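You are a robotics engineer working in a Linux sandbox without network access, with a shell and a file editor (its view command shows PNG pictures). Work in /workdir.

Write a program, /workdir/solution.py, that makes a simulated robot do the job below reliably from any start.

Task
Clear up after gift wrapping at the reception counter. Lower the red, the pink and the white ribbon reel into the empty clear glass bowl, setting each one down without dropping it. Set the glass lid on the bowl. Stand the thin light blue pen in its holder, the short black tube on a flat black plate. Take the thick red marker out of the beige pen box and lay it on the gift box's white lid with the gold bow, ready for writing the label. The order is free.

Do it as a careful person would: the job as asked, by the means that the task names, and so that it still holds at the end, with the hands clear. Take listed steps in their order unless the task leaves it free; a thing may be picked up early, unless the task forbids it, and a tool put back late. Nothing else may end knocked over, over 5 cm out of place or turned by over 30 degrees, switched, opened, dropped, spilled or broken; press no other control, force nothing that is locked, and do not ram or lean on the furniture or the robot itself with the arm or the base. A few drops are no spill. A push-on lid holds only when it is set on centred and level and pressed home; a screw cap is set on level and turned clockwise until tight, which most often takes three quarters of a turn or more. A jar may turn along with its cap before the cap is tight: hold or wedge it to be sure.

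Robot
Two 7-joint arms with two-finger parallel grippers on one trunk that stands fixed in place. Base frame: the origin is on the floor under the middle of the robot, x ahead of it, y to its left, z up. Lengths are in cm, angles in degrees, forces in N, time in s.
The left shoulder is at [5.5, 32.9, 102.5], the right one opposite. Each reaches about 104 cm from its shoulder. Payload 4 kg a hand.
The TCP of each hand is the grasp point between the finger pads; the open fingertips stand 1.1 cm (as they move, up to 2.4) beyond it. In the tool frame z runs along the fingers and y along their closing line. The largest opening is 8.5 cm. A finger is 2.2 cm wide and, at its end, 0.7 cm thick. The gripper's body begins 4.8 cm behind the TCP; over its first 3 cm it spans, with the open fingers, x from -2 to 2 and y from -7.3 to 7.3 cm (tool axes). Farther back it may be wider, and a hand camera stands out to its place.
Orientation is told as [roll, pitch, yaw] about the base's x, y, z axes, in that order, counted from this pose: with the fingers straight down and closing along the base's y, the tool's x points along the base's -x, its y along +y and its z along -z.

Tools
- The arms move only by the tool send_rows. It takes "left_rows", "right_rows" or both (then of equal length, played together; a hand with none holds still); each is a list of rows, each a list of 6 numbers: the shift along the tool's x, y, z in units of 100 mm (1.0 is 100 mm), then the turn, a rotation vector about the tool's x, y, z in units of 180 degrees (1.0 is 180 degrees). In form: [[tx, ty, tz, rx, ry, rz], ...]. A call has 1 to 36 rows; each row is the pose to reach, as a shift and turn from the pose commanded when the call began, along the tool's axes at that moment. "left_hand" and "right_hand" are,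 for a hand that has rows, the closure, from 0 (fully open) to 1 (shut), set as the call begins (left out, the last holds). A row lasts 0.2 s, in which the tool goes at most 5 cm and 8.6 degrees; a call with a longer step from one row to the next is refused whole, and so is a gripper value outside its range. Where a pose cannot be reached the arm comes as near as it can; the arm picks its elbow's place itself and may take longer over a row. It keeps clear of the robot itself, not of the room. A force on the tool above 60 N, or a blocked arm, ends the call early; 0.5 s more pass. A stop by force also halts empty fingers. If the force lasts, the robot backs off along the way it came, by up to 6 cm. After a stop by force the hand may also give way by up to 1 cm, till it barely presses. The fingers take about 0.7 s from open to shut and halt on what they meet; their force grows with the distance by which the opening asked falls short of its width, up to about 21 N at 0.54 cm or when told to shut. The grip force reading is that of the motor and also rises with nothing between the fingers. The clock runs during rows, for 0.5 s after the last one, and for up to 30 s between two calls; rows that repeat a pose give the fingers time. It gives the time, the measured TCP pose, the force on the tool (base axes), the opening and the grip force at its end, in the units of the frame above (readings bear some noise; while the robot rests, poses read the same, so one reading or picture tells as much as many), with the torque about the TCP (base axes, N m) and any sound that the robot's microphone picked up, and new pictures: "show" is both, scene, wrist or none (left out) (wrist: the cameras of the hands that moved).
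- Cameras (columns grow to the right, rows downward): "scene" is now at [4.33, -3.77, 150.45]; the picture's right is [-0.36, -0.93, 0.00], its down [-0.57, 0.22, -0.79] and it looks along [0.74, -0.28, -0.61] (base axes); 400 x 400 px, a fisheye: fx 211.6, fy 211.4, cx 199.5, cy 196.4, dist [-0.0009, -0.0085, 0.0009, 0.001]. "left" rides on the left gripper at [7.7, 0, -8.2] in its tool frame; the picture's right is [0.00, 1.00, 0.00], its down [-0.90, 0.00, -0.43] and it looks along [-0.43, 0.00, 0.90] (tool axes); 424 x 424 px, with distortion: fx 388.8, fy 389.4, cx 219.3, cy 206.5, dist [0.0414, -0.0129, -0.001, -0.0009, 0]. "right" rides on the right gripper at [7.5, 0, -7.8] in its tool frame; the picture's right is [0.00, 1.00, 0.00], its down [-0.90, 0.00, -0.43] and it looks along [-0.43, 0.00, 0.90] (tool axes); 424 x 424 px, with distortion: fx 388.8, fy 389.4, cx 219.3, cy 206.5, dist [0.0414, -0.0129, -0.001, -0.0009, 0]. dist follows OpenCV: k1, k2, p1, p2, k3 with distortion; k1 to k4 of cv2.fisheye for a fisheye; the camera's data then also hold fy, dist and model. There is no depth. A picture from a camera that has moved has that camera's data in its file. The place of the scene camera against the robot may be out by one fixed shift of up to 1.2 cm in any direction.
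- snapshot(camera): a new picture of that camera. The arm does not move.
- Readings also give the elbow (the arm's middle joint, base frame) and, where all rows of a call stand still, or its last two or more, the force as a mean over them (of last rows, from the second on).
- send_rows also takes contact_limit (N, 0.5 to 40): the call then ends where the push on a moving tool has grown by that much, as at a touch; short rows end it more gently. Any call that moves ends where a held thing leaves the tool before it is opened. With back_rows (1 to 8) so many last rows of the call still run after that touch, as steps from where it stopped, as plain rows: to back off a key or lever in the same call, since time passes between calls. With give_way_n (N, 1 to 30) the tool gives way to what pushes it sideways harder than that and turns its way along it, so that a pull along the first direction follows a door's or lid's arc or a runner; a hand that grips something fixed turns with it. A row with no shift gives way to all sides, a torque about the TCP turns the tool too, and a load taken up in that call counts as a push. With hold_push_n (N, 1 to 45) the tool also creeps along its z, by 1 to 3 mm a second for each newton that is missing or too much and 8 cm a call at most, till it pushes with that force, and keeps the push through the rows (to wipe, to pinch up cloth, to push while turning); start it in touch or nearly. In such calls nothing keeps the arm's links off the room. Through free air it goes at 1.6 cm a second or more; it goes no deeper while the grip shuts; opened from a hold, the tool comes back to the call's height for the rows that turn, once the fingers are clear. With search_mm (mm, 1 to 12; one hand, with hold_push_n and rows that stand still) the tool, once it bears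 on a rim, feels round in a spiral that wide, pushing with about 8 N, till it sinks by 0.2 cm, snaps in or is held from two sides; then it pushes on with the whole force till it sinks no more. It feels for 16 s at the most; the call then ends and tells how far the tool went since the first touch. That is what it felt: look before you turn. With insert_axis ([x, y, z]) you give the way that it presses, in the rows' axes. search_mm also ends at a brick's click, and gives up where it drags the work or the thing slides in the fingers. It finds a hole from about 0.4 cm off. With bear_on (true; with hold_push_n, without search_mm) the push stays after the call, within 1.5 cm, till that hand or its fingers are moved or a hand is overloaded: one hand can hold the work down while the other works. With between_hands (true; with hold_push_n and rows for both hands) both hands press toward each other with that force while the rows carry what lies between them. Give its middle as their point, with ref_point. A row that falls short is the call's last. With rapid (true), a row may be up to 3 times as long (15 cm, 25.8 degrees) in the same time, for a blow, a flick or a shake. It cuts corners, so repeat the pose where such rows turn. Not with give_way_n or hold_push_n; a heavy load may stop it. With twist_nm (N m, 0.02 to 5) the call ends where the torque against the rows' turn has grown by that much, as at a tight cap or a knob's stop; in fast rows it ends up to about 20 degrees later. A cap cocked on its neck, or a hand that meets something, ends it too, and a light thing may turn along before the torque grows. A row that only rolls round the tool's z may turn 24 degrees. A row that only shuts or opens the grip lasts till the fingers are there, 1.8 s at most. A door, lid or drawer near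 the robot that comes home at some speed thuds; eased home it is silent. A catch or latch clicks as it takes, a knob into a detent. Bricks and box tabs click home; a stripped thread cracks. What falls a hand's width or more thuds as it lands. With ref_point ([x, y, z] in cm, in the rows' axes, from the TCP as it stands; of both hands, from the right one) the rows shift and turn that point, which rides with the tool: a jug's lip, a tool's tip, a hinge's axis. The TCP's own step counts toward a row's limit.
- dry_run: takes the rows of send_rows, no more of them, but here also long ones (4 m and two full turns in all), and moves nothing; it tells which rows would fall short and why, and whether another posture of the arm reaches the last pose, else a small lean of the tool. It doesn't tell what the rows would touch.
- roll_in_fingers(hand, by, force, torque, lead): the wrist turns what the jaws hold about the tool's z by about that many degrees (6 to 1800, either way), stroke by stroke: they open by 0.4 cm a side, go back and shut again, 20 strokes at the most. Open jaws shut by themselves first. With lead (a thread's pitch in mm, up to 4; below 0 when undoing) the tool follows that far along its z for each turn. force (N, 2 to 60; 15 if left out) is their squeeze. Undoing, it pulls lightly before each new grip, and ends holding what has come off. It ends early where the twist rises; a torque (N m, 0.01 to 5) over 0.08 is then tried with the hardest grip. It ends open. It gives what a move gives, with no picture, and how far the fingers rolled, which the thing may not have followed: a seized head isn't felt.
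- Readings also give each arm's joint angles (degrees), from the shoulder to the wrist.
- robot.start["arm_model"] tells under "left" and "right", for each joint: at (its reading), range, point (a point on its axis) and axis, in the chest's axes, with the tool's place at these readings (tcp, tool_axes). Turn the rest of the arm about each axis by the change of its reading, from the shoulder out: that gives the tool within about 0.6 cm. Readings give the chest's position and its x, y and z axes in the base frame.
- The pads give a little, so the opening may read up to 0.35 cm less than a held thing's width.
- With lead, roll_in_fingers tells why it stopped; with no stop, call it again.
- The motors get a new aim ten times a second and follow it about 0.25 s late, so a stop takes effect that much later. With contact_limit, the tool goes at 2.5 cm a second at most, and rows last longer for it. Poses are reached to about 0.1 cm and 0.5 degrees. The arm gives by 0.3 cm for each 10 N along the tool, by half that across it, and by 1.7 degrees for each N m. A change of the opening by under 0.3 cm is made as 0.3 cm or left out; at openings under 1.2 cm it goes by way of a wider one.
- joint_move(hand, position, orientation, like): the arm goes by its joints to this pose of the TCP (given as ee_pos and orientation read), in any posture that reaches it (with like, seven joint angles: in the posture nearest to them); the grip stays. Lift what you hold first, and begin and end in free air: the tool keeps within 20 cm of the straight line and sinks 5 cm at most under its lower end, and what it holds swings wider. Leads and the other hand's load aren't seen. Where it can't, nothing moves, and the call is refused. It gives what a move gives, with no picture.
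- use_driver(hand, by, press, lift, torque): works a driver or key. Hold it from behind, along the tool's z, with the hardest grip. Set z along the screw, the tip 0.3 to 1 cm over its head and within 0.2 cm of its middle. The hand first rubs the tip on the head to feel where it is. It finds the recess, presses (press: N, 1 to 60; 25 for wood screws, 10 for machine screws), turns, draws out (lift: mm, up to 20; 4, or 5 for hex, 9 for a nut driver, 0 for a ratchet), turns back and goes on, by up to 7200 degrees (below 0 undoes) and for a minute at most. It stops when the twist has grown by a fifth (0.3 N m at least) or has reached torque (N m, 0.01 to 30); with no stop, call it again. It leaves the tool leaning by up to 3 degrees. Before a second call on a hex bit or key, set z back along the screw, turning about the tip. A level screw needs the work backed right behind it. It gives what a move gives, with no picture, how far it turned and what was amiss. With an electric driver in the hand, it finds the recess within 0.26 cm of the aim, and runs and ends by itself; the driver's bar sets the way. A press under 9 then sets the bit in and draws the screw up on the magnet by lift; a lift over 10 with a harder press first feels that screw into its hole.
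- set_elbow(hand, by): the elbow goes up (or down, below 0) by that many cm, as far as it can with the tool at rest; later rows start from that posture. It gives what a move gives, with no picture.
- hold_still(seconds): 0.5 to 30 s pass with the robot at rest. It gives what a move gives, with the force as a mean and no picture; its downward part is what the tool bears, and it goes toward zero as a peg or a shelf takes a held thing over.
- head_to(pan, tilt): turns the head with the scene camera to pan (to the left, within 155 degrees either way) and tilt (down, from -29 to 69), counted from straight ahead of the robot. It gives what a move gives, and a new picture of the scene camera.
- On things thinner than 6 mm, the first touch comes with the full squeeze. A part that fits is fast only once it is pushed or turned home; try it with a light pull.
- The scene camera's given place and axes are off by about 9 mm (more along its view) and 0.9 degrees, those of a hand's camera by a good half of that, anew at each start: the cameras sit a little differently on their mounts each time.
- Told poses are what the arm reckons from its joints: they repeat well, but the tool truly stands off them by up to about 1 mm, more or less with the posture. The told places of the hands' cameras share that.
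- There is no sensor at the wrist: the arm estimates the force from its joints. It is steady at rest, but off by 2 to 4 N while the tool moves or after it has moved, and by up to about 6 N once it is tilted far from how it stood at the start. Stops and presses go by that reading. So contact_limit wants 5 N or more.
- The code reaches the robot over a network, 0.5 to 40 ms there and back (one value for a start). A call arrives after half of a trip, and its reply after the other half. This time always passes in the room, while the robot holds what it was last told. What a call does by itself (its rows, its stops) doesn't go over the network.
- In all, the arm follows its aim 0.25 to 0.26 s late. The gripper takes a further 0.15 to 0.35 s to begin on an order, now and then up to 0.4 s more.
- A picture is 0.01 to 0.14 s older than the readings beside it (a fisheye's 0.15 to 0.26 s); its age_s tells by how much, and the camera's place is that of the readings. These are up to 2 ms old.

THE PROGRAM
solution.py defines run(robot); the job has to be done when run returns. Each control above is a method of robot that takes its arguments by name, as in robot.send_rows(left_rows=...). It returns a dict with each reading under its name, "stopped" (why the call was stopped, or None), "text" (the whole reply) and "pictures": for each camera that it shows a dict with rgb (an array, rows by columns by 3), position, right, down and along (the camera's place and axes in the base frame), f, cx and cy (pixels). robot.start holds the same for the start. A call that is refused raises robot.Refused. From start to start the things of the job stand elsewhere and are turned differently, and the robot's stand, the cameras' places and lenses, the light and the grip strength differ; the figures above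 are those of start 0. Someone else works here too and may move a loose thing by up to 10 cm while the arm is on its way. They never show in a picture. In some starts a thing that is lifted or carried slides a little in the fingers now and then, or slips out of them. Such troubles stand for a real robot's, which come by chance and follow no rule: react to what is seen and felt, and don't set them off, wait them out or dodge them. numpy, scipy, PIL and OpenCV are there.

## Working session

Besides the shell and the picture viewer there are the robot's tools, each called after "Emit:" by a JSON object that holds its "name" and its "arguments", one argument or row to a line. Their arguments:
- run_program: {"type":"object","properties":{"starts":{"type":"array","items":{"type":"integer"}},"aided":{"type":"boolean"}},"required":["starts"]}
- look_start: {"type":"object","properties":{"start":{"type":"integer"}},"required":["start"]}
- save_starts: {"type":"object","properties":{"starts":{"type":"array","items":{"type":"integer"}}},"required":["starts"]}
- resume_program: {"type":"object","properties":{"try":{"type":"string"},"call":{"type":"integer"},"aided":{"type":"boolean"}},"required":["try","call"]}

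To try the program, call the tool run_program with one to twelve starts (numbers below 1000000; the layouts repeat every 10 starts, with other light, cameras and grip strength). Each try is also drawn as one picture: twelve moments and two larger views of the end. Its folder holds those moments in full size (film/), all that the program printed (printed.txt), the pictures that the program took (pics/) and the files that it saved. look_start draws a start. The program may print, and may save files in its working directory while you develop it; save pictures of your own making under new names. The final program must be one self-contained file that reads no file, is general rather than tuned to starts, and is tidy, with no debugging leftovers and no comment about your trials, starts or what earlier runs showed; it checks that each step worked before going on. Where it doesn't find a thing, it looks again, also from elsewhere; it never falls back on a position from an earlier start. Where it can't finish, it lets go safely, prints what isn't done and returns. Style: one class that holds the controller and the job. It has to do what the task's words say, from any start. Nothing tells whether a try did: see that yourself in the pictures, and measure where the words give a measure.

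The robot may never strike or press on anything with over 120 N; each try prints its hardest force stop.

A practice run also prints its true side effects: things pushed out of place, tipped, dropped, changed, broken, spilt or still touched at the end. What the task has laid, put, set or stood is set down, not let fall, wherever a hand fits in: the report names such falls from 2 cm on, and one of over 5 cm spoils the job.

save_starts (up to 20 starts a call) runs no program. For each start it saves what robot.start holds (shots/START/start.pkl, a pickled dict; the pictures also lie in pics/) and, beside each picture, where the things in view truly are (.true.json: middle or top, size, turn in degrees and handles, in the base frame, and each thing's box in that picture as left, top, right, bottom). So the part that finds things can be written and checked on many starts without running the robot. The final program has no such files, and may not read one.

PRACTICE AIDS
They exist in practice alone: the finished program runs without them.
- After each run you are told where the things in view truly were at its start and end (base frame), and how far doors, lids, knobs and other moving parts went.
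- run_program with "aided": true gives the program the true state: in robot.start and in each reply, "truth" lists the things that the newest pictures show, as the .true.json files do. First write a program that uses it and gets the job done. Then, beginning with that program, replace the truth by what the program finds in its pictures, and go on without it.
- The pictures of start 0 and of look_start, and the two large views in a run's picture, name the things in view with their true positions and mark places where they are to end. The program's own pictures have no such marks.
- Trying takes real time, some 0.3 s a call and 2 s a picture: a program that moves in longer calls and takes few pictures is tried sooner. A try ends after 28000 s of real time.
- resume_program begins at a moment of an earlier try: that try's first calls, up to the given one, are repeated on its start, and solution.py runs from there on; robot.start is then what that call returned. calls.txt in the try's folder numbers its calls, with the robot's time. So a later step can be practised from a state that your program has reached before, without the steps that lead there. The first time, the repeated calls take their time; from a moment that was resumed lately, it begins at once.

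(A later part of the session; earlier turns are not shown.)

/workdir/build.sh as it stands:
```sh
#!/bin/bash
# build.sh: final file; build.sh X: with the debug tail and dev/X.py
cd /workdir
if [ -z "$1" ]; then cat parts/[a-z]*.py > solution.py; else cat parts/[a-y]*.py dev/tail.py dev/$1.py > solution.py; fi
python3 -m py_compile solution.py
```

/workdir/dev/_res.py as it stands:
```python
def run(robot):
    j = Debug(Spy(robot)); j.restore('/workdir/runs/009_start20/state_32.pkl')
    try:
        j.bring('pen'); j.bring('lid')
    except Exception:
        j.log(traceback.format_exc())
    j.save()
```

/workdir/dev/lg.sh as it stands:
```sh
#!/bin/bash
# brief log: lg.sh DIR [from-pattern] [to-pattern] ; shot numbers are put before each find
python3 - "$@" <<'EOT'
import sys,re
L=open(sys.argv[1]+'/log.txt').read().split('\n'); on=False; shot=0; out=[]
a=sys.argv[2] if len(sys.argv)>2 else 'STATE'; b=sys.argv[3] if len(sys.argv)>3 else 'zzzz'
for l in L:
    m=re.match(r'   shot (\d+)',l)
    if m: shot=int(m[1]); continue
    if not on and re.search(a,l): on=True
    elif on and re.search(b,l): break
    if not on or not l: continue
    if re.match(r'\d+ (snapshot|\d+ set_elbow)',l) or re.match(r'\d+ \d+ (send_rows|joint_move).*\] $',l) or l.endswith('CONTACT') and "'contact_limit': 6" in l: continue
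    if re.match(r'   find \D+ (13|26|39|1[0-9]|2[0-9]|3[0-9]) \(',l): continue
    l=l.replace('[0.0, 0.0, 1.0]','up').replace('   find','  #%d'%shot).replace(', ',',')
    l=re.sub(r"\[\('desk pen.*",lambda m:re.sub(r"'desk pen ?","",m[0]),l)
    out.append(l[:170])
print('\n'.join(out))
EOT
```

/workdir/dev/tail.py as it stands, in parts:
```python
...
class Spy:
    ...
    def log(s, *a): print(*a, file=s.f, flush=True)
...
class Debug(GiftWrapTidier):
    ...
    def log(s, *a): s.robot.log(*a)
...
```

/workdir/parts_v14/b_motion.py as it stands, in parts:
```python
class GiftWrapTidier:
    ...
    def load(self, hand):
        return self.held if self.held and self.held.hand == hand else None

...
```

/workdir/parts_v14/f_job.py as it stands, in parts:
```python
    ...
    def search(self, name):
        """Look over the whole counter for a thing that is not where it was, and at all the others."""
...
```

```bash
cd /workdir && sed -n 161,193p runs/014_start44/log.txt | cut -c1-260; ls runs/014_start44 runs/014_start44/film
```

```text
STATE 96
PLAN marker right final (az20 t55 s-0) -> (az45 t35 s-180) [68.3, -46.3, 109.0] e 0.71 0.78 0s
97 242 send_rows {'right_rows': 3, 'right_hand': 0.5294117647058824} [75.76, -12.56, 110.04] F [0.0, -2.0, -0.6] op 4.02 j [-9.0, 51.0, -49.0, 38.0, 14.0, 73.0, 42.0] 
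98 245 send_rows {'right_rows': 12} [73.14, -40.01, 120.91] F [0.9, -0.7, -2.9] op 4.02 j [-52.0, 30.0, -56.0, 74.0, -2.0, 38.0, 33.0] 
99 247 set_elbow {'hand': 'right', 'by': np.float64(2.6425034189783503)} [73.15, -39.96, 120.87] F [1.5, -1.9, -2.1] op 4.02 j [-36.0, 22.0, -24.0, 75.0, -31.0, 42.0, 52.0] 
   elbow 11.9 4.9
100 snapshot {'camera': 'right'}
   shot 24
   find marker 1 ([80.41, -37.23, 108.55], [0.0, 0.0, 1.0]) [1.0, 6.0]
101 250 send_rows {'right_rows': 9, 'contact_limit': 14.0} [76.21, -38.79, 118.67] F [1.4, -2.5, -1.6] op 4.02 j [-32.0, 26.0, -23.0, 73.0, -29.0, 38.0, 50.0] 
102 252 send_rows {'right_rows': 10, 'contact_limit': 14.0} [79.2, -37.65, 116.36] F [1.5, -1.6, -0.6] op 4.02 j [-28.0, 30.0, -22.0, 70.0, -28.0, 36.0, 49.0] 
103 254 send_rows {'right_rows': 3, 'right_hand': 1.0} [79.2, -37.66, 116.36] F [1.6, -1.6, -0.7] op 1.79 j [-28.0, 30.0, -22.0, 70.0, -28.0, 36.0, 49.0] 
   grip 1.79
104 257 send_rows {'right_rows': 11} [79.25, -37.68, 131.11] F [1.2, -0.9, -2.1] op 1.79 j [-21.0, 31.0, -15.0, 40.0, -20.0, 62.0, 33.0] 
105 265 send_rows {'right_rows': 36} [66.83, -48.71, 122.7] F [1.4, -0.4, -2.5] op 1.79 j [-33.0, 30.0, -3.0, 48.0, -36.0, 84.0, -49.0] 
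106 270 send_rows {'right_rows': 25} [59.56, -55.11, 117.72] F [1.5, -0.4, -0.9] op 1.79 j [-37.0, 32.0, 7.0, 48.0, -39.0, 96.0, -97.0] 
107 snapshot {'camera': 'right'}
   shot 25
   find gift box 1 ([68.39, -46.37, 105.29], [0.0, 0.0, 1.0]) [-0.84]
108 274 send_rows {'right_rows': 16, 'contact_limit': 14.0} [62.87, -51.85, 112.25] F [0.4, -0.7, 0.1] op 1.79 j [-32.0, 33.0, 7.0, 58.0, -38.0, 85.0, -96.0] 
109 280 send_rows {'right_rows': 25, 'contact_limit': 6.0} [62.83, -51.86, 108.86] F [0.7, -0.9, 0.8] op 1.79 j [-32.0, 33.0, 6.0, 64.0, -39.0, 81.0, -92.0] stopped in row 25 (right hand): CONTACT
   touch -1.35
110 281 send_rows {'right_rows': 3, 'right_hand': 0.6705882352941177} [62.86, -51.84, 108.84] F [1.4, -1.1, -1.1] op 2.81 j [-32.0, 33.0, 7.0, 63.0, -39.0, 81.0, -92.0] 
111 285 send_rows {'right_rows': 17, 'contact_limit': 14.0} [59.61, -55.09, 115.42] F [0.8, 0.4, -1.0] op 2.81 j [-37.0, 32.0, 7.0, 53.0, -39.0, 93.0, -95.0] 
112 287 send_rows {'right_rows': 3, 'right_hand': 0.0} [59.62, -55.08, 115.39] F [1.0, 0.6, -1.1] op 8.5 j [-37.0, 32.0, 7.0, 53.0, -39.0, 93.0, -95.0] 
113 290 send_rows {'right_rows': 12} [52.5, -48.1, 131.56] F [0.8, -0.4, -0.5] op 8.5 j [-1.0, 11.0, 9.0, 52.0, 15.0, 92.0, -102.0] 
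114 snapshot {'camera': 'right'}
   shot 26
115 294 send_rows {'right_rows': 15} [56.19, -34.85, 127.94] F [1.4, 0.9, -0.6] op 8.5 j [28.0, 15.0, -3.0, 74.0, 61.0, 91.0, -90.0] 
116 snapshot {'camera': 'right'}
   shot 27
   find marker 2 ([67.06, -46.8, 108.9], [0.69, 0.72, -0.0]) [8.0, 33.0]
STATE 116
runs/014_start44:
calls.txt
film
film.png
log.txt
pics
printed.txt
solution.py
state_116.pkl
state_164.pkl
state_32.pkl
state_47.pkl
state_63.pkl
state_96.pkl
sv.pkl

runs/014_start44/film:
00_0s.png
01_31s.png
02_50s.png
03_75s.png
04_111s.png
05_136s.png
06_175s.png
07_208s.png
08_265s.png
09_333s.png
10_397s.png
11_475s.png
```

```bash
cd /workdir && cat dev/mont.py; python3 - <<'EOF'
import pickle,numpy as np
S=pickle.load(open('runs/014_start44/sv.pkl','rb'))
for i,p in enumerate(S):
    for t in p['truth'] or []:
        if 'red marker' in t['name'] and i>20: print(i,p['tag'],p['cam'],{k:v for k,v in t.items() if k not in('name','box','size')}, p['held'] and p['held']['name'])
EOF
```

```text
import sys, pickle, cv2, numpy as np
def mont(imgs, out, cols=3, scale=1.5, gamma=1.0, tags=None):
    T=[]
    for i,im in enumerate(imgs):
        im=np.asarray(im)
        if gamma!=1: im=(255*(im/255.)**gamma).astype(np.uint8)
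        im=cv2.resize(im,(int(424*scale),int(424*scale)),interpolation=cv2.INTER_CUBIC).copy()
        if im.ndim==2: im=cv2.cvtColor(im,cv2.COLOR_GRAY2RGB)
        if tags: cv2.putText(im,str(tags[i]),(5,18),0,0.6,(255,255,0),1,cv2.LINE_AA)
        T.append(im)
    while len(T)%cols: T.append(np.zeros_like(T[0]))
    M=np.vstack([np.hstack(T[i:i+cols]) for i in range(0,len(T),cols)])
    cv2.imwrite(out,M[:,:,::-1])
if __name__=='__main__':
    S=pickle.load(open(sys.argv[1],'rb'))
    idx=eval(sys.argv[2]) if len(sys.argv)>2 else range(len(S))
    g=float(sys.argv[3]) if len(sys.argv)>3 else 1
    sc=float(sys.argv[4]) if len(sys.argv)>4 else 1.5
    cols=int(sys.argv[5]) if len(sys.argv)>5 else 3
    mont([S[i]['rgb'] for i in idx],'pics/m.png',cols,sc,g,[f"{i} {S[i]['tag']}" for i in idx])
```

```bash
cd /workdir && python3 dev/mont.py runs/014_start44/sv.pkl '[24,25,26,27]' 0.8 1.3 2; for d in runs/014_start4* runs/013*; do echo $d; awk '/PLAN marker/{f=1} /PLAN pen/{f=0} f' $d/log.txt | grep -E "PLAN|CONTACT|touch|find marker 2" | cut -c1-200; done
```

```text
runs/014_start40
PLAN marker right final (az20 t55 s-0) -> (az45 t35 s-180) [63.5, -46.5, 109.0] e 0.66 0.71 1s
94 243 send_rows {'right_rows': 25, 'contact_limit': 6.0} [58.0, -52.03, 109.91] F [1.0, -1.0, -0.1] op 1.81 j [-24.0, 29.0, 26.0, 71.0, -47.0, 86.0, -83.0] stopped in row 17 (right hand): CONTACT
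   touch -0.28
   find marker 2 ([62.96, -45.9, 108.85], [-0.66, -0.75, 0.01]) [7.0, 33.0]
runs/014_start42
PLAN marker right final (az20 t55 s180) -> (az-60 t35 s-0) [68.5, -46.3, 109.0] e 0.77 0.78 1s
95 239 send_rows {'right_rows': 25, 'contact_limit': 6.0} [64.57, -39.59, 109.91] F [2.0, 1.3, 0.9] op 1.8 j [22.0, 28.0, 21.0, 72.0, 24.0, 68.0, -71.0] stopped in row 15 (right hand): CONTACT
   touch -0.34
   find marker 2 ([68.31, -46.15, 109.0], [-0.5, 0.86, 0.0]) [8.0, 33.0]
runs/014_start43
PLAN marker right final (az20 t55 s180) -> (az-60 t35 s-0) [68.4, -46.3, 109.0] e 0.78 0.84 1s
96 238 send_rows {'right_rows': 25, 'contact_limit': 6.0} [64.54, -39.54, 109.99] F [-1.8, 1.0, 2.5] op 1.79 j [25.0, 28.0, 26.0, 72.0, 21.0, 68.0, -69.0] stopped in row 15 (right hand): CONTACT
   touch -0.24
   find marker 2 ([68.2, -46.29, 109.02], [-0.5, 0.87, 0.01]) [8.0, 33.0]
runs/014_start44
PLAN marker right final (az20 t55 s-0) -> (az45 t35 s-180) [68.3, -46.3, 109.0] e 0.71 0.78 0s
109 280 send_rows {'right_rows': 25, 'contact_limit': 6.0} [62.83, -51.86, 108.86] F [0.7, -0.9, 0.8] op 1.79 j [-32.0, 33.0, 6.0, 64.0, -39.0, 81.0, -92.0] stopped in row 25 (right hand): CONTACT
   touch -1.35
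   find marker 2 ([67.06, -46.8, 108.9], [0.69, 0.72, -0.0]) [8.0, 33.0]
runs/014_start46
PLAN marker right final (az20 t55 s-1) -> (az-45 t35 s-180) [63.5, -46.4, 108.9] e 0.69 0.75 1s
94 234 send_rows {'right_rows': 25, 'contact_limit': 6.0} [57.99, -40.9, 110.08] F [-2.0, 0.1, -1.1] op 1.79 j [-9.0, 14.0, -19.0, 92.0, 39.0, 59.0, 110.0] stopped in row 13 (right hand): CONTACT
   touch -0.04
   find marker 2 ([63.45, -46.45, 108.9], [-0.71, 0.7, 0.0]) [8.0, 33.0]
runs/014_start47
PLAN marker right final (az20 t52 s1) -> (az-45 t35 s-180) [63.6, -51.4, 108.9] e 0.75 0.73 1s
95 239 send_rows {'right_rows': 25, 'contact_limit': 6.0} [58.05, -45.81, 110.13] F [1.7, -1.1, -0.9] op 1.8 j [9.0, 12.0, 11.0, 93.0, 28.0, 51.0, 123.0] stopped in row 14 (right hand): CONTACT
   touch 0.03
   find marker 2 ([63.58, -51.48, 108.82], [-0.7, 0.71, -0.0]) [8.0, 33.0]
runs/014_start48
PLAN marker right final (az15 t55 s-0) -> (az45 t35 s-180) [68.4, -46.4, 108.9] e 0.63 0.67 0s
109 275 send_rows {'right_rows': 25, 'contact_limit': 6.0} [62.82, -51.87, 110.07] F [-1.6, -3.0, 0.4] op 1.79 j [-33.0, 33.0, 5.0, 62.0, -38.0, 82.0, -93.0] stopped in row 15 (right hand): CONTACT
   touch -0.02
   find marker 2 ([68.28, -46.29, 108.88], [-0.71, -0.7, 0.01]) [8.0, 33.0]
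runs/014_start49
PLAN marker right final (az15 t60 s-0) -> (az-30 t30 s-180) [63.4, -46.4, 108.9] e 0.68 0.73 1s
108 273 send_rows {'right_rows': 25, 'contact_limit': 6.0} [56.76, -42.41, 110.34] F [2.2, -1.7, 0.2] op 1.79 j [-21.0, 10.0, -22.0, 94.0, 23.0, 52.0, 140.0] stopped in row 13 (right hand): CONTACT
   touch 0.15
   find marker 2 ([63.57, -46.05, 108.86], [-0.87, 0.5, 0.0]) [8.0, 33.0]
runs/013_start31
PLAN marker right final (az15 t60 s-0) -> (az-30 t30 s-180) [63.5, -46.4, 109.0] e 0.71 0.77 1s
118 289 send_rows {'right_rows': 25, 'contact_limit': 6.0} [58.06, -40.98, 110.32] F [-1.0, 1.6, 2.3] op 1.8 j [-4.0, 15.0, -11.0, 87.0, 30.0, 61.0, 119.0] stopped in row 15 (right hand): CONTACT
   touch 0.0
   find marker 2 ([63.48, -46.37, 108.99], [-0.71, 0.7, 0.0]) [5.0, 33.0]
runs/013_start34
PLAN marker right final (az20 t60 s0) -> (az-60 t30 s180) [68.5, -46.5, 108.9] e 0.75 0.73 1s
200 479 send_rows {'right_rows': 25, 'contact_limit': 6.0} [64.64, -39.85, 110.22] F [0.6, -3.2, 3.6] op 1.79 j [10.0, 28.0, 5.0, 67.0, 26.0, 74.0, 109.0] stopped in row 13 (right hand): CONTACT
   touch 0.06
   find marker 2 ([68.34, -46.47, 108.95], [-0.5, 0.86, 0.0]) [5.0, 29.0]
runs/013_start35
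PLAN marker right final (az15 t60 s-0) -> (az-30 t30 s-180) [63.4, -46.4, 109.0] e 0.65 0.70 1s
229 591 send_rows {'right_rows': 25, 'contact_limit': 6.0} [56.68, -42.46, 110.24] F [0.6, 0.2, 1.7] op 1.8 j [-18.0, 10.0, -19.0, 93.0, 23.0, 52.0, 140.0] stopped in row 14 (right hand): CONTACT
   touch -0.07
   find marker 2 ([63.4, -46.32, 108.84], [-0.87, 0.5, -0.0]) [5.0, 33.0]
runs/013_start38
PLAN marker right final (az15 t55 s-0) -> (az45 t35 s-180) [68.5, -46.3, 109.1] e 0.67 0.72 0s
143 355 send_rows {'right_rows': 25, 'contact_limit': 6.0} [62.93, -51.86, 109.99] F [-0.9, 0.9, 0.4] op 1.8 j [-37.0, 33.0, -2.0, 62.0, -34.0, 80.0, -95.0] stopped in row 17 (right hand): CONTACT
   touch -0.3
   find marker 2 ([68.29, -46.27, 108.79], [-0.7, -0.71, 0.0]) [5.0, 33.0]
```

View /workdir/pics/m.png

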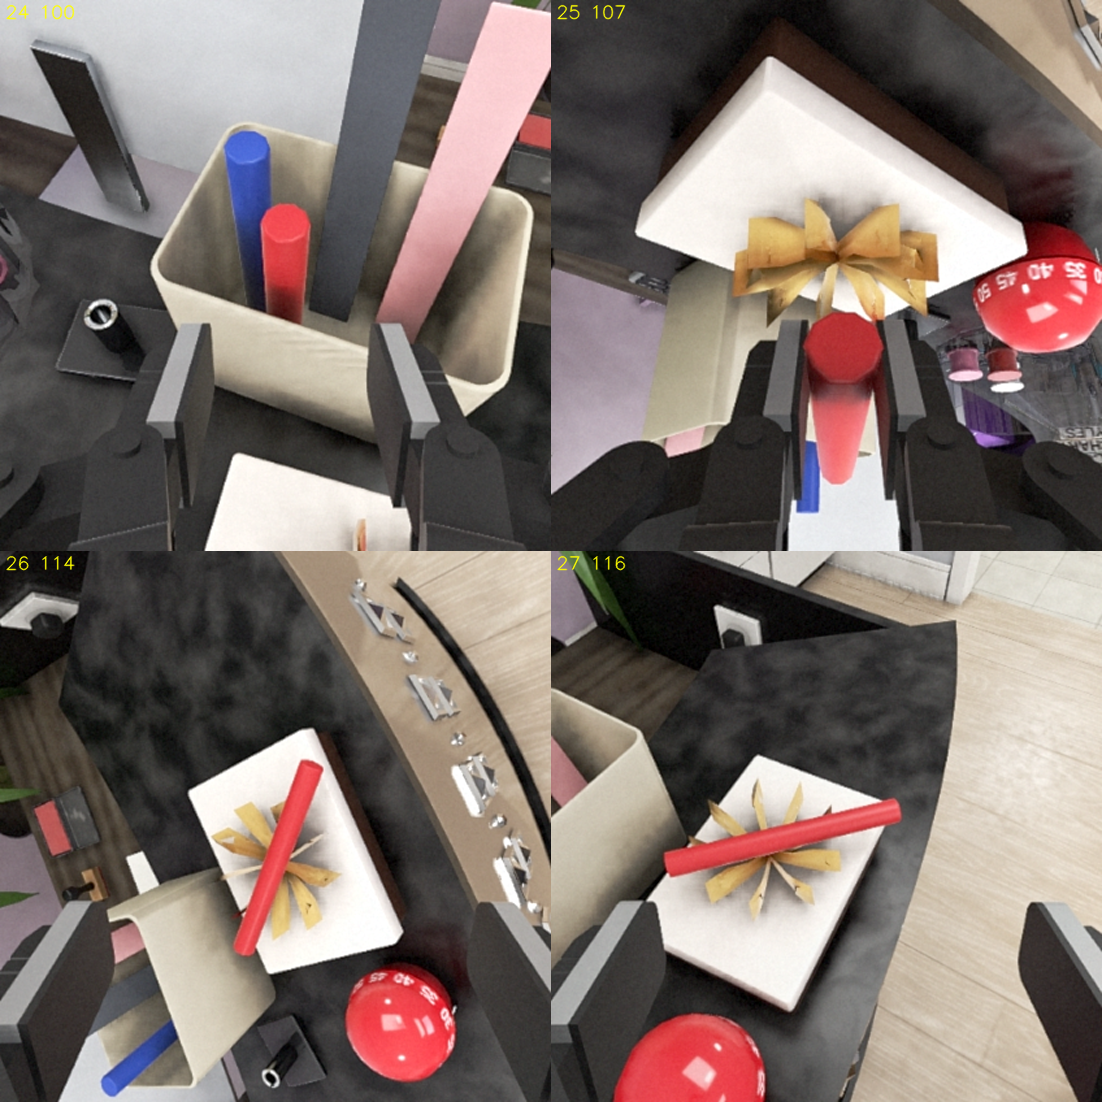

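```bash
cd /workdir && echo 43; dev/lg.sh runs/014_start43 "PLAN pen" "PLAN lid" | head -50; echo 47; dev/lg.sh runs/014_start47 "PLAN pen" "PLAN lid" | head -50; echo 48; grep -n -B3 -A3 "out of reach" runs/014_start48/log.txt | cut -c1-420 | head -40
```

```text
43
PLAN pen left final (az-90 t20 s-180) -> (az-60 t70 s-0) [76.0,-26.5,110.1] e 0.69 0.78 1s
   elbow 9.9 6.1
  #26 pen 1 ([63.1,-5.27,100.61],[0.0,1.0,0.0]) [1.0,10.5]
   touch -0.38
   grip 0.0
  #28 pen 2 ([59.57,-0.11,100.61],[-0.04,1.0,0.0]) [5.0,21.0]
PLAN pen left final (az-88 t20 s-180) -> (az-60 t70 s-0) [76.0,-26.5,110.1] e 1.15 1.29 1s
  #29 pen 1 ([59.59,-0.19,100.61],[-0.04,1.0,0.0]) [1.0,10.5]
   touch -0.39
   grip 0.99
   elbow 24.1 3.9
   elbow 24.2 7.2
   elbow 7.6 7.6
  #31 pen 2 ([75.92,-26.42,115.0],[0.01,-0.0,1.0]) [0.0,15.42]
   sight [75.93,-26.42,115.0] 0.15 tilt 0.2 [(',[75.9,-26.4,115.1],180),(stand',[76.0,-26.5,102.4],0)]
  #31 holder 2 ([75.97,-26.5,104.91],up) [1.23,0.92]
   touch None
   touch -0.21
   elbow 10.5 7.0
  #33 pen 2 ([75.94,-26.59,109.84],[0.01,0.02,1.0]) [1.0,20.0]
   sight [75.97,-26.56,109.86] 0.06 tilt 0.1 [(',[75.9,-26.5,110.0],180),(stand',[76.0,-26.5,102.4],0)]
   elbow 10.6 6.5
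   elbow 14.0 4.7
  #35 pen 2 ([76.02,-26.91,109.87],[-0.01,-0.06,1.0]) [1.0,21.0]
   elbow 21.7 7.1
  #37 bowl 2 ([72.01,-11.6,100.11],up) [0.38]
  #37 red reel 2 ([75.56,-13.0,101.91],up) [0.96]
  #37 pink reel 2 ([74.93,-7.61,101.91],up) [1.07]
  #37 white reel 2 ([70.76,-11.62,101.91],up) [1.06]
STATE 170
47
PLAN pen left final (az-90 t20 s180) -> (az-60 t70 s-0) [74.0,-31.0,109.9] e 1.21 1.01 1s
   elbow 9.0 3.7
  #26 pen 1 ([58.03,-9.77,100.48],[-0.0,1.0,0.0]) [1.0,10.5]
   touch -0.36
   grip 1.0
   elbow 9.5 5.0
   elbow 11.3 6.6
  #28 pen 2 ([73.98,-30.82,114.77],[-0.01,-0.0,1.0]) [0.0,14.49]
   sight [73.87,-30.9,114.83] 0.13 tilt 0.9 [(',[73.9,-30.8,114.8],179),(stand',[73.8,-31.0,102.4],0)]
  #28 holder 2 ([73.93,-30.97,104.78],up) [1.19,0.85]
   touch 0.04
   touch 0.05
   touch 0.01
   touch 0.04
   touch 0.02
   touch None
   touch 0.04
   elbow 10.0 5.4
  #30 pen 2 ([73.68,-31.13,109.98],[0.02,-0.03,1.0]) [0.0,19.86]
   sight [73.69,-31.12,109.98] 0.33 tilt 1.9 [(',[73.7,-31.1,110.0],178),(stand',[73.8,-31.0,102.4],0)]
   elbow 7.2 4.0
  #32 pen 2 ([74.11,-31.85,109.36],[0.04,-0.11,0.99]) [1.0,21.0]
  #34 bowl 2 ([67.15,-16.54,99.98],up) [0.3]
  #34 red reel 2 ([67.76,-17.55,101.78],up) [1.04]
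  #34 pink reel 2 ([67.25,-11.4,101.78],up) [1.09]
  #34 white reel 2 ([72.11,-16.28,101.78],up) [0.97]
STATE 165
48
331-207 snapshot {'camera': 'right'}
332-   shot 44
333-208 524 send_rows {'right_rows': 13} [68.34, -16.11, 129.97] F [-1.0, -1.6, -0.1] op 8.51 j [175.0, -38.0, 95.0, 50.0, 86.0, 95.0, 11.0] 
334:   EXTRA [('right hand out of reach, approached as far as the arm can', 'row 12 (row 12: joint 1 at its end (1 is at the shoulder); short by 0.7 cm and 2.0 degrees)')]
335-209 524 set_elbow {'hand': 'right', 'by': np.float64(5.06598348423239)} [68.34, -16.1, 129.95] F [-0.6, -2.1, -0.9] op 8.51 j [175.0, -38.0, 95.0, 50.0, 86.0, 95.0, 11.0] 
336:   EXTRA [('right hand out of reach, approached as far as the arm can', 'row 1')]
337-   elbow 14.7 14.6
338-210 snapshot {'camera': 'right'}
339-   shot 45
```

```bash
cd /workdir && python3 - <<'EOF'
import glob,re,numpy as np
for d in sorted(glob.glob('runs/01[34]*')):
    stage='';out=[]
    for l in open(d+'/log.txt'):
        if l.startswith('PLAN'): stage=l.split()[1]
        m=re.search(r"^(\d+) .*(left|right).* j (\[.*?\])",l)
        if m:
            j=np.array(eval(m[3]))
            if np.abs(j[[0,2,4]]).max()>120: out.append(f"{m[1]}:{stage}:{m[2][0]}:{int(j[0])},{int(j[1])},{int(j[2])},{int(j[4])}")
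    print(d,len(out),' '.join(out[:14]))
EOF
sed -n 305,345p runs/014_start48/log.txt | cut -c1-200
```

```text
runs/013_start31 7 321:pen:r:118,-20,155,-72 323:pen:r:131,-42,149,-39 329:pen:r:131,-42,149,-39 330:pen:r:131,-42,149,-39 332:pen:r:98,-14,144,-78 336:pen:r:91,21,149,-36 337:pen:r:132,14,166,-17
runs/013_start34 0 
runs/013_start35 0 
runs/013_start38 0 
runs/014_start40 0 
runs/014_start42 0 
runs/014_start43 12 135:pen:r:126,-25,158,-72 137:pen:r:113,31,126,-45 138:pen:r:158,10,142,22 139:pen:r:155,10,138,26 140:pen:r:155,10,138,25 146:pen:r:155,10,138,25 147:pen:r:154,15,140,14 148:pen:r:171,11,151,27 149:pen:r:119,-27,147,-69 151:pen:r:138,-50,148,-35 155:pen:r:112,16,156,-25 156:pen:r:133,13,166,-16
runs/014_start44 7 134:pen:r:127,-28,156,-71 136:pen:r:131,-34,149,-43 142:pen:r:131,-34,149,-43 143:pen:r:131,-34,149,-43 145:pen:r:162,-10,159,6 149:pen:r:125,14,162,-19 150:pen:r:125,14,162,-19
runs/014_start46 0 
runs/014_start47 0 
runs/014_start48 13 202:lid:r:121,-38,99,-8 203:lid:r:139,-24,150,-46 205:lid:r:139,-24,149,-46 206:lid:r:136,-2,147,-35 208:lid:r:175,-38,95,86 209:lid:r:175,-38,95,86 211:lid:r:175,-38,95,86 212:lid:r:149,-32,90,69 213:lid:r:161,-20,141,34 215:lid:r:104,14,165,-60 217:lid:r:104,14,165,-60 218:lid:r:91,21,148,-36 219:lid:r:131,14,166,-17
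runs/014_start49 0 
189 482 send_rows {'right_rows': 10, 'contact_limit': 14.0} [77.21, 8.81, 108.98] F [-1.3, -0.6, 0.5] op 5.44 j [37.0, 46.0, 3.0, 45.0, 16.0, 47.0, -27.0] 
190 484 send_rows {'right_rows': 3, 'right_hand': 1.0} [77.16, 8.82, 109.09] F [0.4, -3.0, 2.4] op 3.04 j [37.0, 46.0, 4.0, 46.0, 17.0, 46.0, -28.0] 
   grip 3.04
191 485 send_rows {'right_rows': 3} [77.16, 8.8, 110.99] F [-2.0, -2.9, -2.5] op 3.04 j [37.0, 46.0, 3.0, 42.0, 16.0, 50.0, -26.0] 
192 487 send_rows {'right_rows': 5} [75.22, 8.29, 116.06] F [-3.6, -1.3, -2.9] op 3.04 j [37.0, 43.0, 2.0, 39.0, 16.0, 56.0, -25.0] 
193 491 send_rows {'right_rows': 17} [65.6, -11.58, 123.02] F [-0.4, -1.2, -3.6] op 3.04 j [35.0, 17.0, 9.0, 70.0, 20.0, 55.0, -33.0] 
194 snapshot {'camera': 'right'}
   shot 41
   find bowl 1 ([71.98, -11.6, 99.97], [0.0, 0.0, 1.0]) [0.34]
195 496 send_rows {'right_rows': 14, 'contact_limit': 14.0} [71.34, -11.72, 119.96] F [-3.1, -0.1, -4.4] op 3.04 j [31.0, 24.0, 9.0, 65.0, 18.0, 51.0, -31.0] 
196 499 send_rows {'right_rows': 29, 'contact_limit': 6.0} [71.26, -11.56, 116.64] F [-2.5, -2.0, -1.4] op 3.04 j [32.0, 24.0, 9.0, 71.0, 19.0, 45.0, -33.0] stopped in row 16 (right hand): CONTACT
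   touch 0.19
197 501 send_rows {'right_rows': 3, 'right_hand': 0.5058823529411764} [71.26, -11.56, 116.64] F [-1.9, -1.8, -0.8] op 4.24 j [32.0, 24.0, 9.0, 71.0, 19.0, 45.0, -33.0] 
198 505 send_rows {'right_rows': 18, 'contact_limit': 14.0} [65.55, -11.58, 122.27] F [-2.2, -0.4, -0.3] op 4.24 j [36.0, 16.0, 9.0, 72.0, 21.0, 53.0, -34.0] 
199 507 send_rows {'right_rows': 3, 'right_hand': 0.0} [65.56, -11.58, 122.25] F [-1.7, -0.4, -0.4] op 8.51 j [36.0, 16.0, 9.0, 72.0, 21.0, 53.0, -34.0] 
200 509 send_rows {'right_rows': 6} [54.75, -11.6, 129.59] F [-2.8, -2.2, -0.4] op 8.51 j [50.0, -1.0, 6.0, 90.0, 50.0, 52.0, -62.0] 
201 snapshot {'camera': 'right'}
   shot 42
202 513 send_rows {'right_rows': 14} [63.46, -26.56, 129.46] F [-0.1, -1.8, -1.4] op 8.51 j [121.0, -38.0, 99.0, 63.0, -8.0, 68.0, 55.0] 
203 515 set_elbow {'hand': 'right', 'by': np.float64(5.564263819605543)} [63.38, -26.55, 129.51] F [-2.8, -2.4, -1.0] op 8.51 j [139.0, -24.0, 150.0, 63.0, -46.0, 80.0, 76.0] 
   elbow 16.5 4.1
204 snapshot {'camera': 'right'}
   shot 43
   find lid 2 ([72.22, -11.61, 107.47], [0.0, 0.0, 1.0]) [0.27, 0.27]
205 517 send_rows {'right_rows': 3, 'right_hand': 0.0} [63.4, -26.57, 129.48] F [-2.7, -2.3, -1.1] op 8.51 j [139.0, -24.0, 149.0, 63.0, -46.0, 80.0, 76.0] 
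206 520 send_rows {'right_rows': 11} [64.84, -30.78, 129.86] F [-2.6, -1.8, -0.4] op 8.51 j [136.0, -2.0, 147.0, 87.0, -35.0, 40.0, 43.0] 
207 snapshot {'camera': 'right'}
   shot 44
208 524 send_rows {'right_rows': 13} [68.34, -16.11, 129.97] F [-1.0, -1.6, -0.1] op 8.51 j [175.0, -38.0, 95.0, 50.0, 86.0, 95.0, 11.0] 
   EXTRA [('right hand out of reach, approached as far as the arm can', 'row 12 (row 12: joint 1 at its end (1 is at the shoulder); short by 0.7 cm and 2.0 degrees)')]
209 524 set_elbow {'hand': 'right', 'by': np.float64(5.06598348423239)} [68.34, -16.1, 129.95] F [-0.6, -2.1, -0.9] op 8.51 j [175.0, -38.0, 95.0, 50.0, 86.0, 95.0, 11.0] 
   EXTRA [('right hand out of reach, approached as far as the arm can', 'row 1')]
   elbow 14.7 14.6
210 snapshot {'camera': 'right'}
   shot 45
   find pen 2 ([81.43, -26.3, 109.87], [0.01, -0.0, 1.0]) [1.0, 21.0]
211 526 send_rows {'right_rows': 3, 'right_hand': 0.0} [68.34, -16.1, 129.95] F [-0.6, -2.1, -0.9] op 8.51 j [175.0, -38.0, 95.0, 50.0, 86.0, 95.0, 11.0] 
212 528 send_rows {'right_rows': 10} [59.82, -38.47, 131.41] F [-1.8, -0.9, 1.0] op 8.51 j [149.0, -32.0, 90.0, 43.0, 69.0, 109.0, 24.0] 
213 531 set_elbow {'hand': 'right', 'by': np.float64(3.957202566121765)} [59.84, -38.4, 131.45] F [0.1, -2.9, -0.5] op 8.51 j [161.0, -20.0, 141.0, 42.0, 34.0, 97.0, 36.0] 
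   elbow 13.1 4.0
214 snapshot {'camera': 'right'}
```

```bash
cd /workdir && cat dev/off.py dev/p1.py dev/ed.py dev/res.sh; ls runs/013_start31/*.pkl runs/013_start35/*.pkl; for d in runs/01[34]*; do echo -n "$d: "; ls $d/state_*.pkl | sed 's/.*state_//;s/.pkl//' | sort -n | tr '\n' ' '; echo; done
```

```text
import sys,glob,pickle,numpy as np,time
sys.path.insert(0,'/workdir/dev')
from data import *
from mont import mont
np.set_printoptions(precision=2,suppress=True,linewidth=220)
src=''.join(open(f).read() for f in sorted(glob.glob('/workdir/parts/[a-y]*.py')))
open('/tmp/sol.py','w').write(src)
exec(compile(src,'/tmp/sol.py','exec'))
J=GiftWrapTidier
def setpose(j,h,pose,opening=8.5):
    j.reply[h+'_ee_pos']=list(pose[0]); j.reply[h+'_orientation']=list(Rotation.from_matrix(pose[1]@FINGERS_DOWN).as_euler('xyz',degrees=True))
    j.reply[h+'_opening']=opening; j.reply[h+'_elbow']=posture(h,*stacked([pose])).elbow[0]
def fresh():
    j=J(Item(start={},Refused=KeyError))
    for h in HANDS: setpose(j,h,HOME[h])
    return j
def views_of(j,S): return [j.make_view(s['cam'],s,s['pose'],s['opening']) for s in S if s['cam']!='scene']
def run_views(run,idx=None):
    S=pickle.load(open(glob.glob(f'/workdir/runs/{run}/sv.pkl')[0],'rb')); j=fresh(); j.calibrated=True
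    last=S[-1]; j.mount=last['mount']; j.counter=last['counter']; j.things=dict(S[min(13,len(S)-1)]['things'])
    return j,S,{i:j.make_view(S[i]['cam'],S[i],S[i]['pose'],S[i]['opening']) for i in (range(len(S)) if idx is None else idx)}
from off import *
import functools
def world(n):
    S,G=load(n); j=fresh(); T=j.things; I=np.eye(3)
    for k in REELS: T[k]=(G[k.split()[0]],I)
    T['pen']=(G['pen'],lying_axes(90)); T['marker']=(G['marker'],I); T['blue marker']=(G['blue'],I); T['timer']=(G['timer']+[0,0,2.1],I)
    T['holder']=(G['holder']+[0,0,3.6],turn(UP,G['holder_yaw'])); T['gift box']=(G['gift']-[0,0,.4],turn(UP,-85)); T['pen box']=(G['box']+[0,0,6.8],turn(UP,-90))
    T['bowl']=(G['bowl']-[0,0,3.8],I); T['lid']=(G['lid']-[0,0,5],I); T['folder']=(G['folder']+[0,0,.8],turn(UP,-16))
    V=views_of(j,S); j.calibrate_roughly(V); j.find_counter(V); j.counter=100.
    return j
def ats(R):
    z=R[:,2]; az=azimuth_of(z); t=angle_between(z,-UP); return '(%.0f,%.0f,%.0f)'%(az,t,azimuth_of(tool_axes(az,t).T@R[:,0]))
def show(j,o,dt):
    p=o.pick; a=compose(p.start,p.pose); b=compose(o.goal,p.pose); name=p.name
    rel=(o.goal[0]-j.things[SUPPORTS[name]][0])[:2] if o.final else o.goal[0][:2]
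    print(' ',name.split()[0],p.hand[0],'' if o.final else 'RELAY',ats(a[1]),ats(b[1]),'%.2f %.2f'%(p.ease,o.ease),end=';')
if __name__=='__main__':
  for n in map(int,sys.argv[1].split(',')):
    j=world(n); print('\n',n,j.things['bowl'][0][:2],j.things['white reel'][0][:2],end='')
    for name in (sys.argv[2].split(',') if len(sys.argv)>2 else REELS+('marker','pen','lid')):
        for k in range(3):
            t=time.time()
            try:
                with j.supposing(HOME): o=j.plan(name)
            except (RuntimeError,LookupError) as e: print('  ',e,time.time()-t); break
            show(j,o,time.time()-t); j.things[name]=o.goal
            if o.final: break
def sub(f,a,b):
    f='/workdir/parts/'+f.replace('.py','')+'.py' if '/' not in f else f
    s=open(f).read(); assert s.count(a)==1,(f,a[:60],s.count(a)); open(f,'w').write(s.replace(a,b))
def swap(f,a,b,new):
    "replace from marker a up to (not including) marker b"
    f='/workdir/parts/'+f.replace('.py','')+'.py' if '/' not in f else f
    s=open(f).read(); i=s.index(a); k=s.index(b,i+1) if b else len(s); open(f,'w').write(s[:i]+new+s[k:])
#!/bin/bash
# res.sh STATEFILE 'python statements using j'
cd /workdir
cat > dev/_res.py <<EOT
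def run(robot):
    j = Debug(Spy(robot)); j.restore('/workdir/$1')
    try:
        $2
    except Exception:
        j.log(traceback.format_exc())
    j.save()
EOT
./build.sh _res
runs/013_start31/state_125.pkl
runs/013_start31/state_182.pkl
runs/013_start31/state_287.pkl
runs/013_start31/state_32.pkl
runs/013_start31/state_344.pkl
runs/013_start31/state_48.pkl
runs/013_start31/state_77.pkl
runs/013_start31/state_98.pkl
runs/013_start31/sv.pkl
runs/013_start35/state_150.pkl
runs/013_start35/state_217.pkl
runs/013_start35/state_236.pkl
runs/013_start35/state_294.pkl
runs/013_start35/state_309.pkl
runs/013_start35/state_315.pkl
runs/013_start35/state_32.pkl
runs/013_start35/state_48.pkl
runs/013_start35/sv.pkl
runs/013_start31: 32 48 77 98 125 182 287 344 
runs/013_start34: 32 47 63 187 207 313 
runs/013_start35: 32 48 150 217 236 294 309 315 
runs/013_start38: 32 47 65 131 150 471 507 1001 1012 1507 
runs/014_start40: 32 47 63 82 101 145 
runs/014_start42: 32 49 64 81 102 147 
runs/014_start43: 32 47 65 82 103 170 
runs/014_start44: 32 47 63 96 116 164 
runs/014_start46: 32 47 63 81 101 150 
runs/014_start47: 32 48 66 82 102 165 
runs/014_start48: 32 47 65 96 116 184 
runs/014_start49: 32 49 64 96 115 157 
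```

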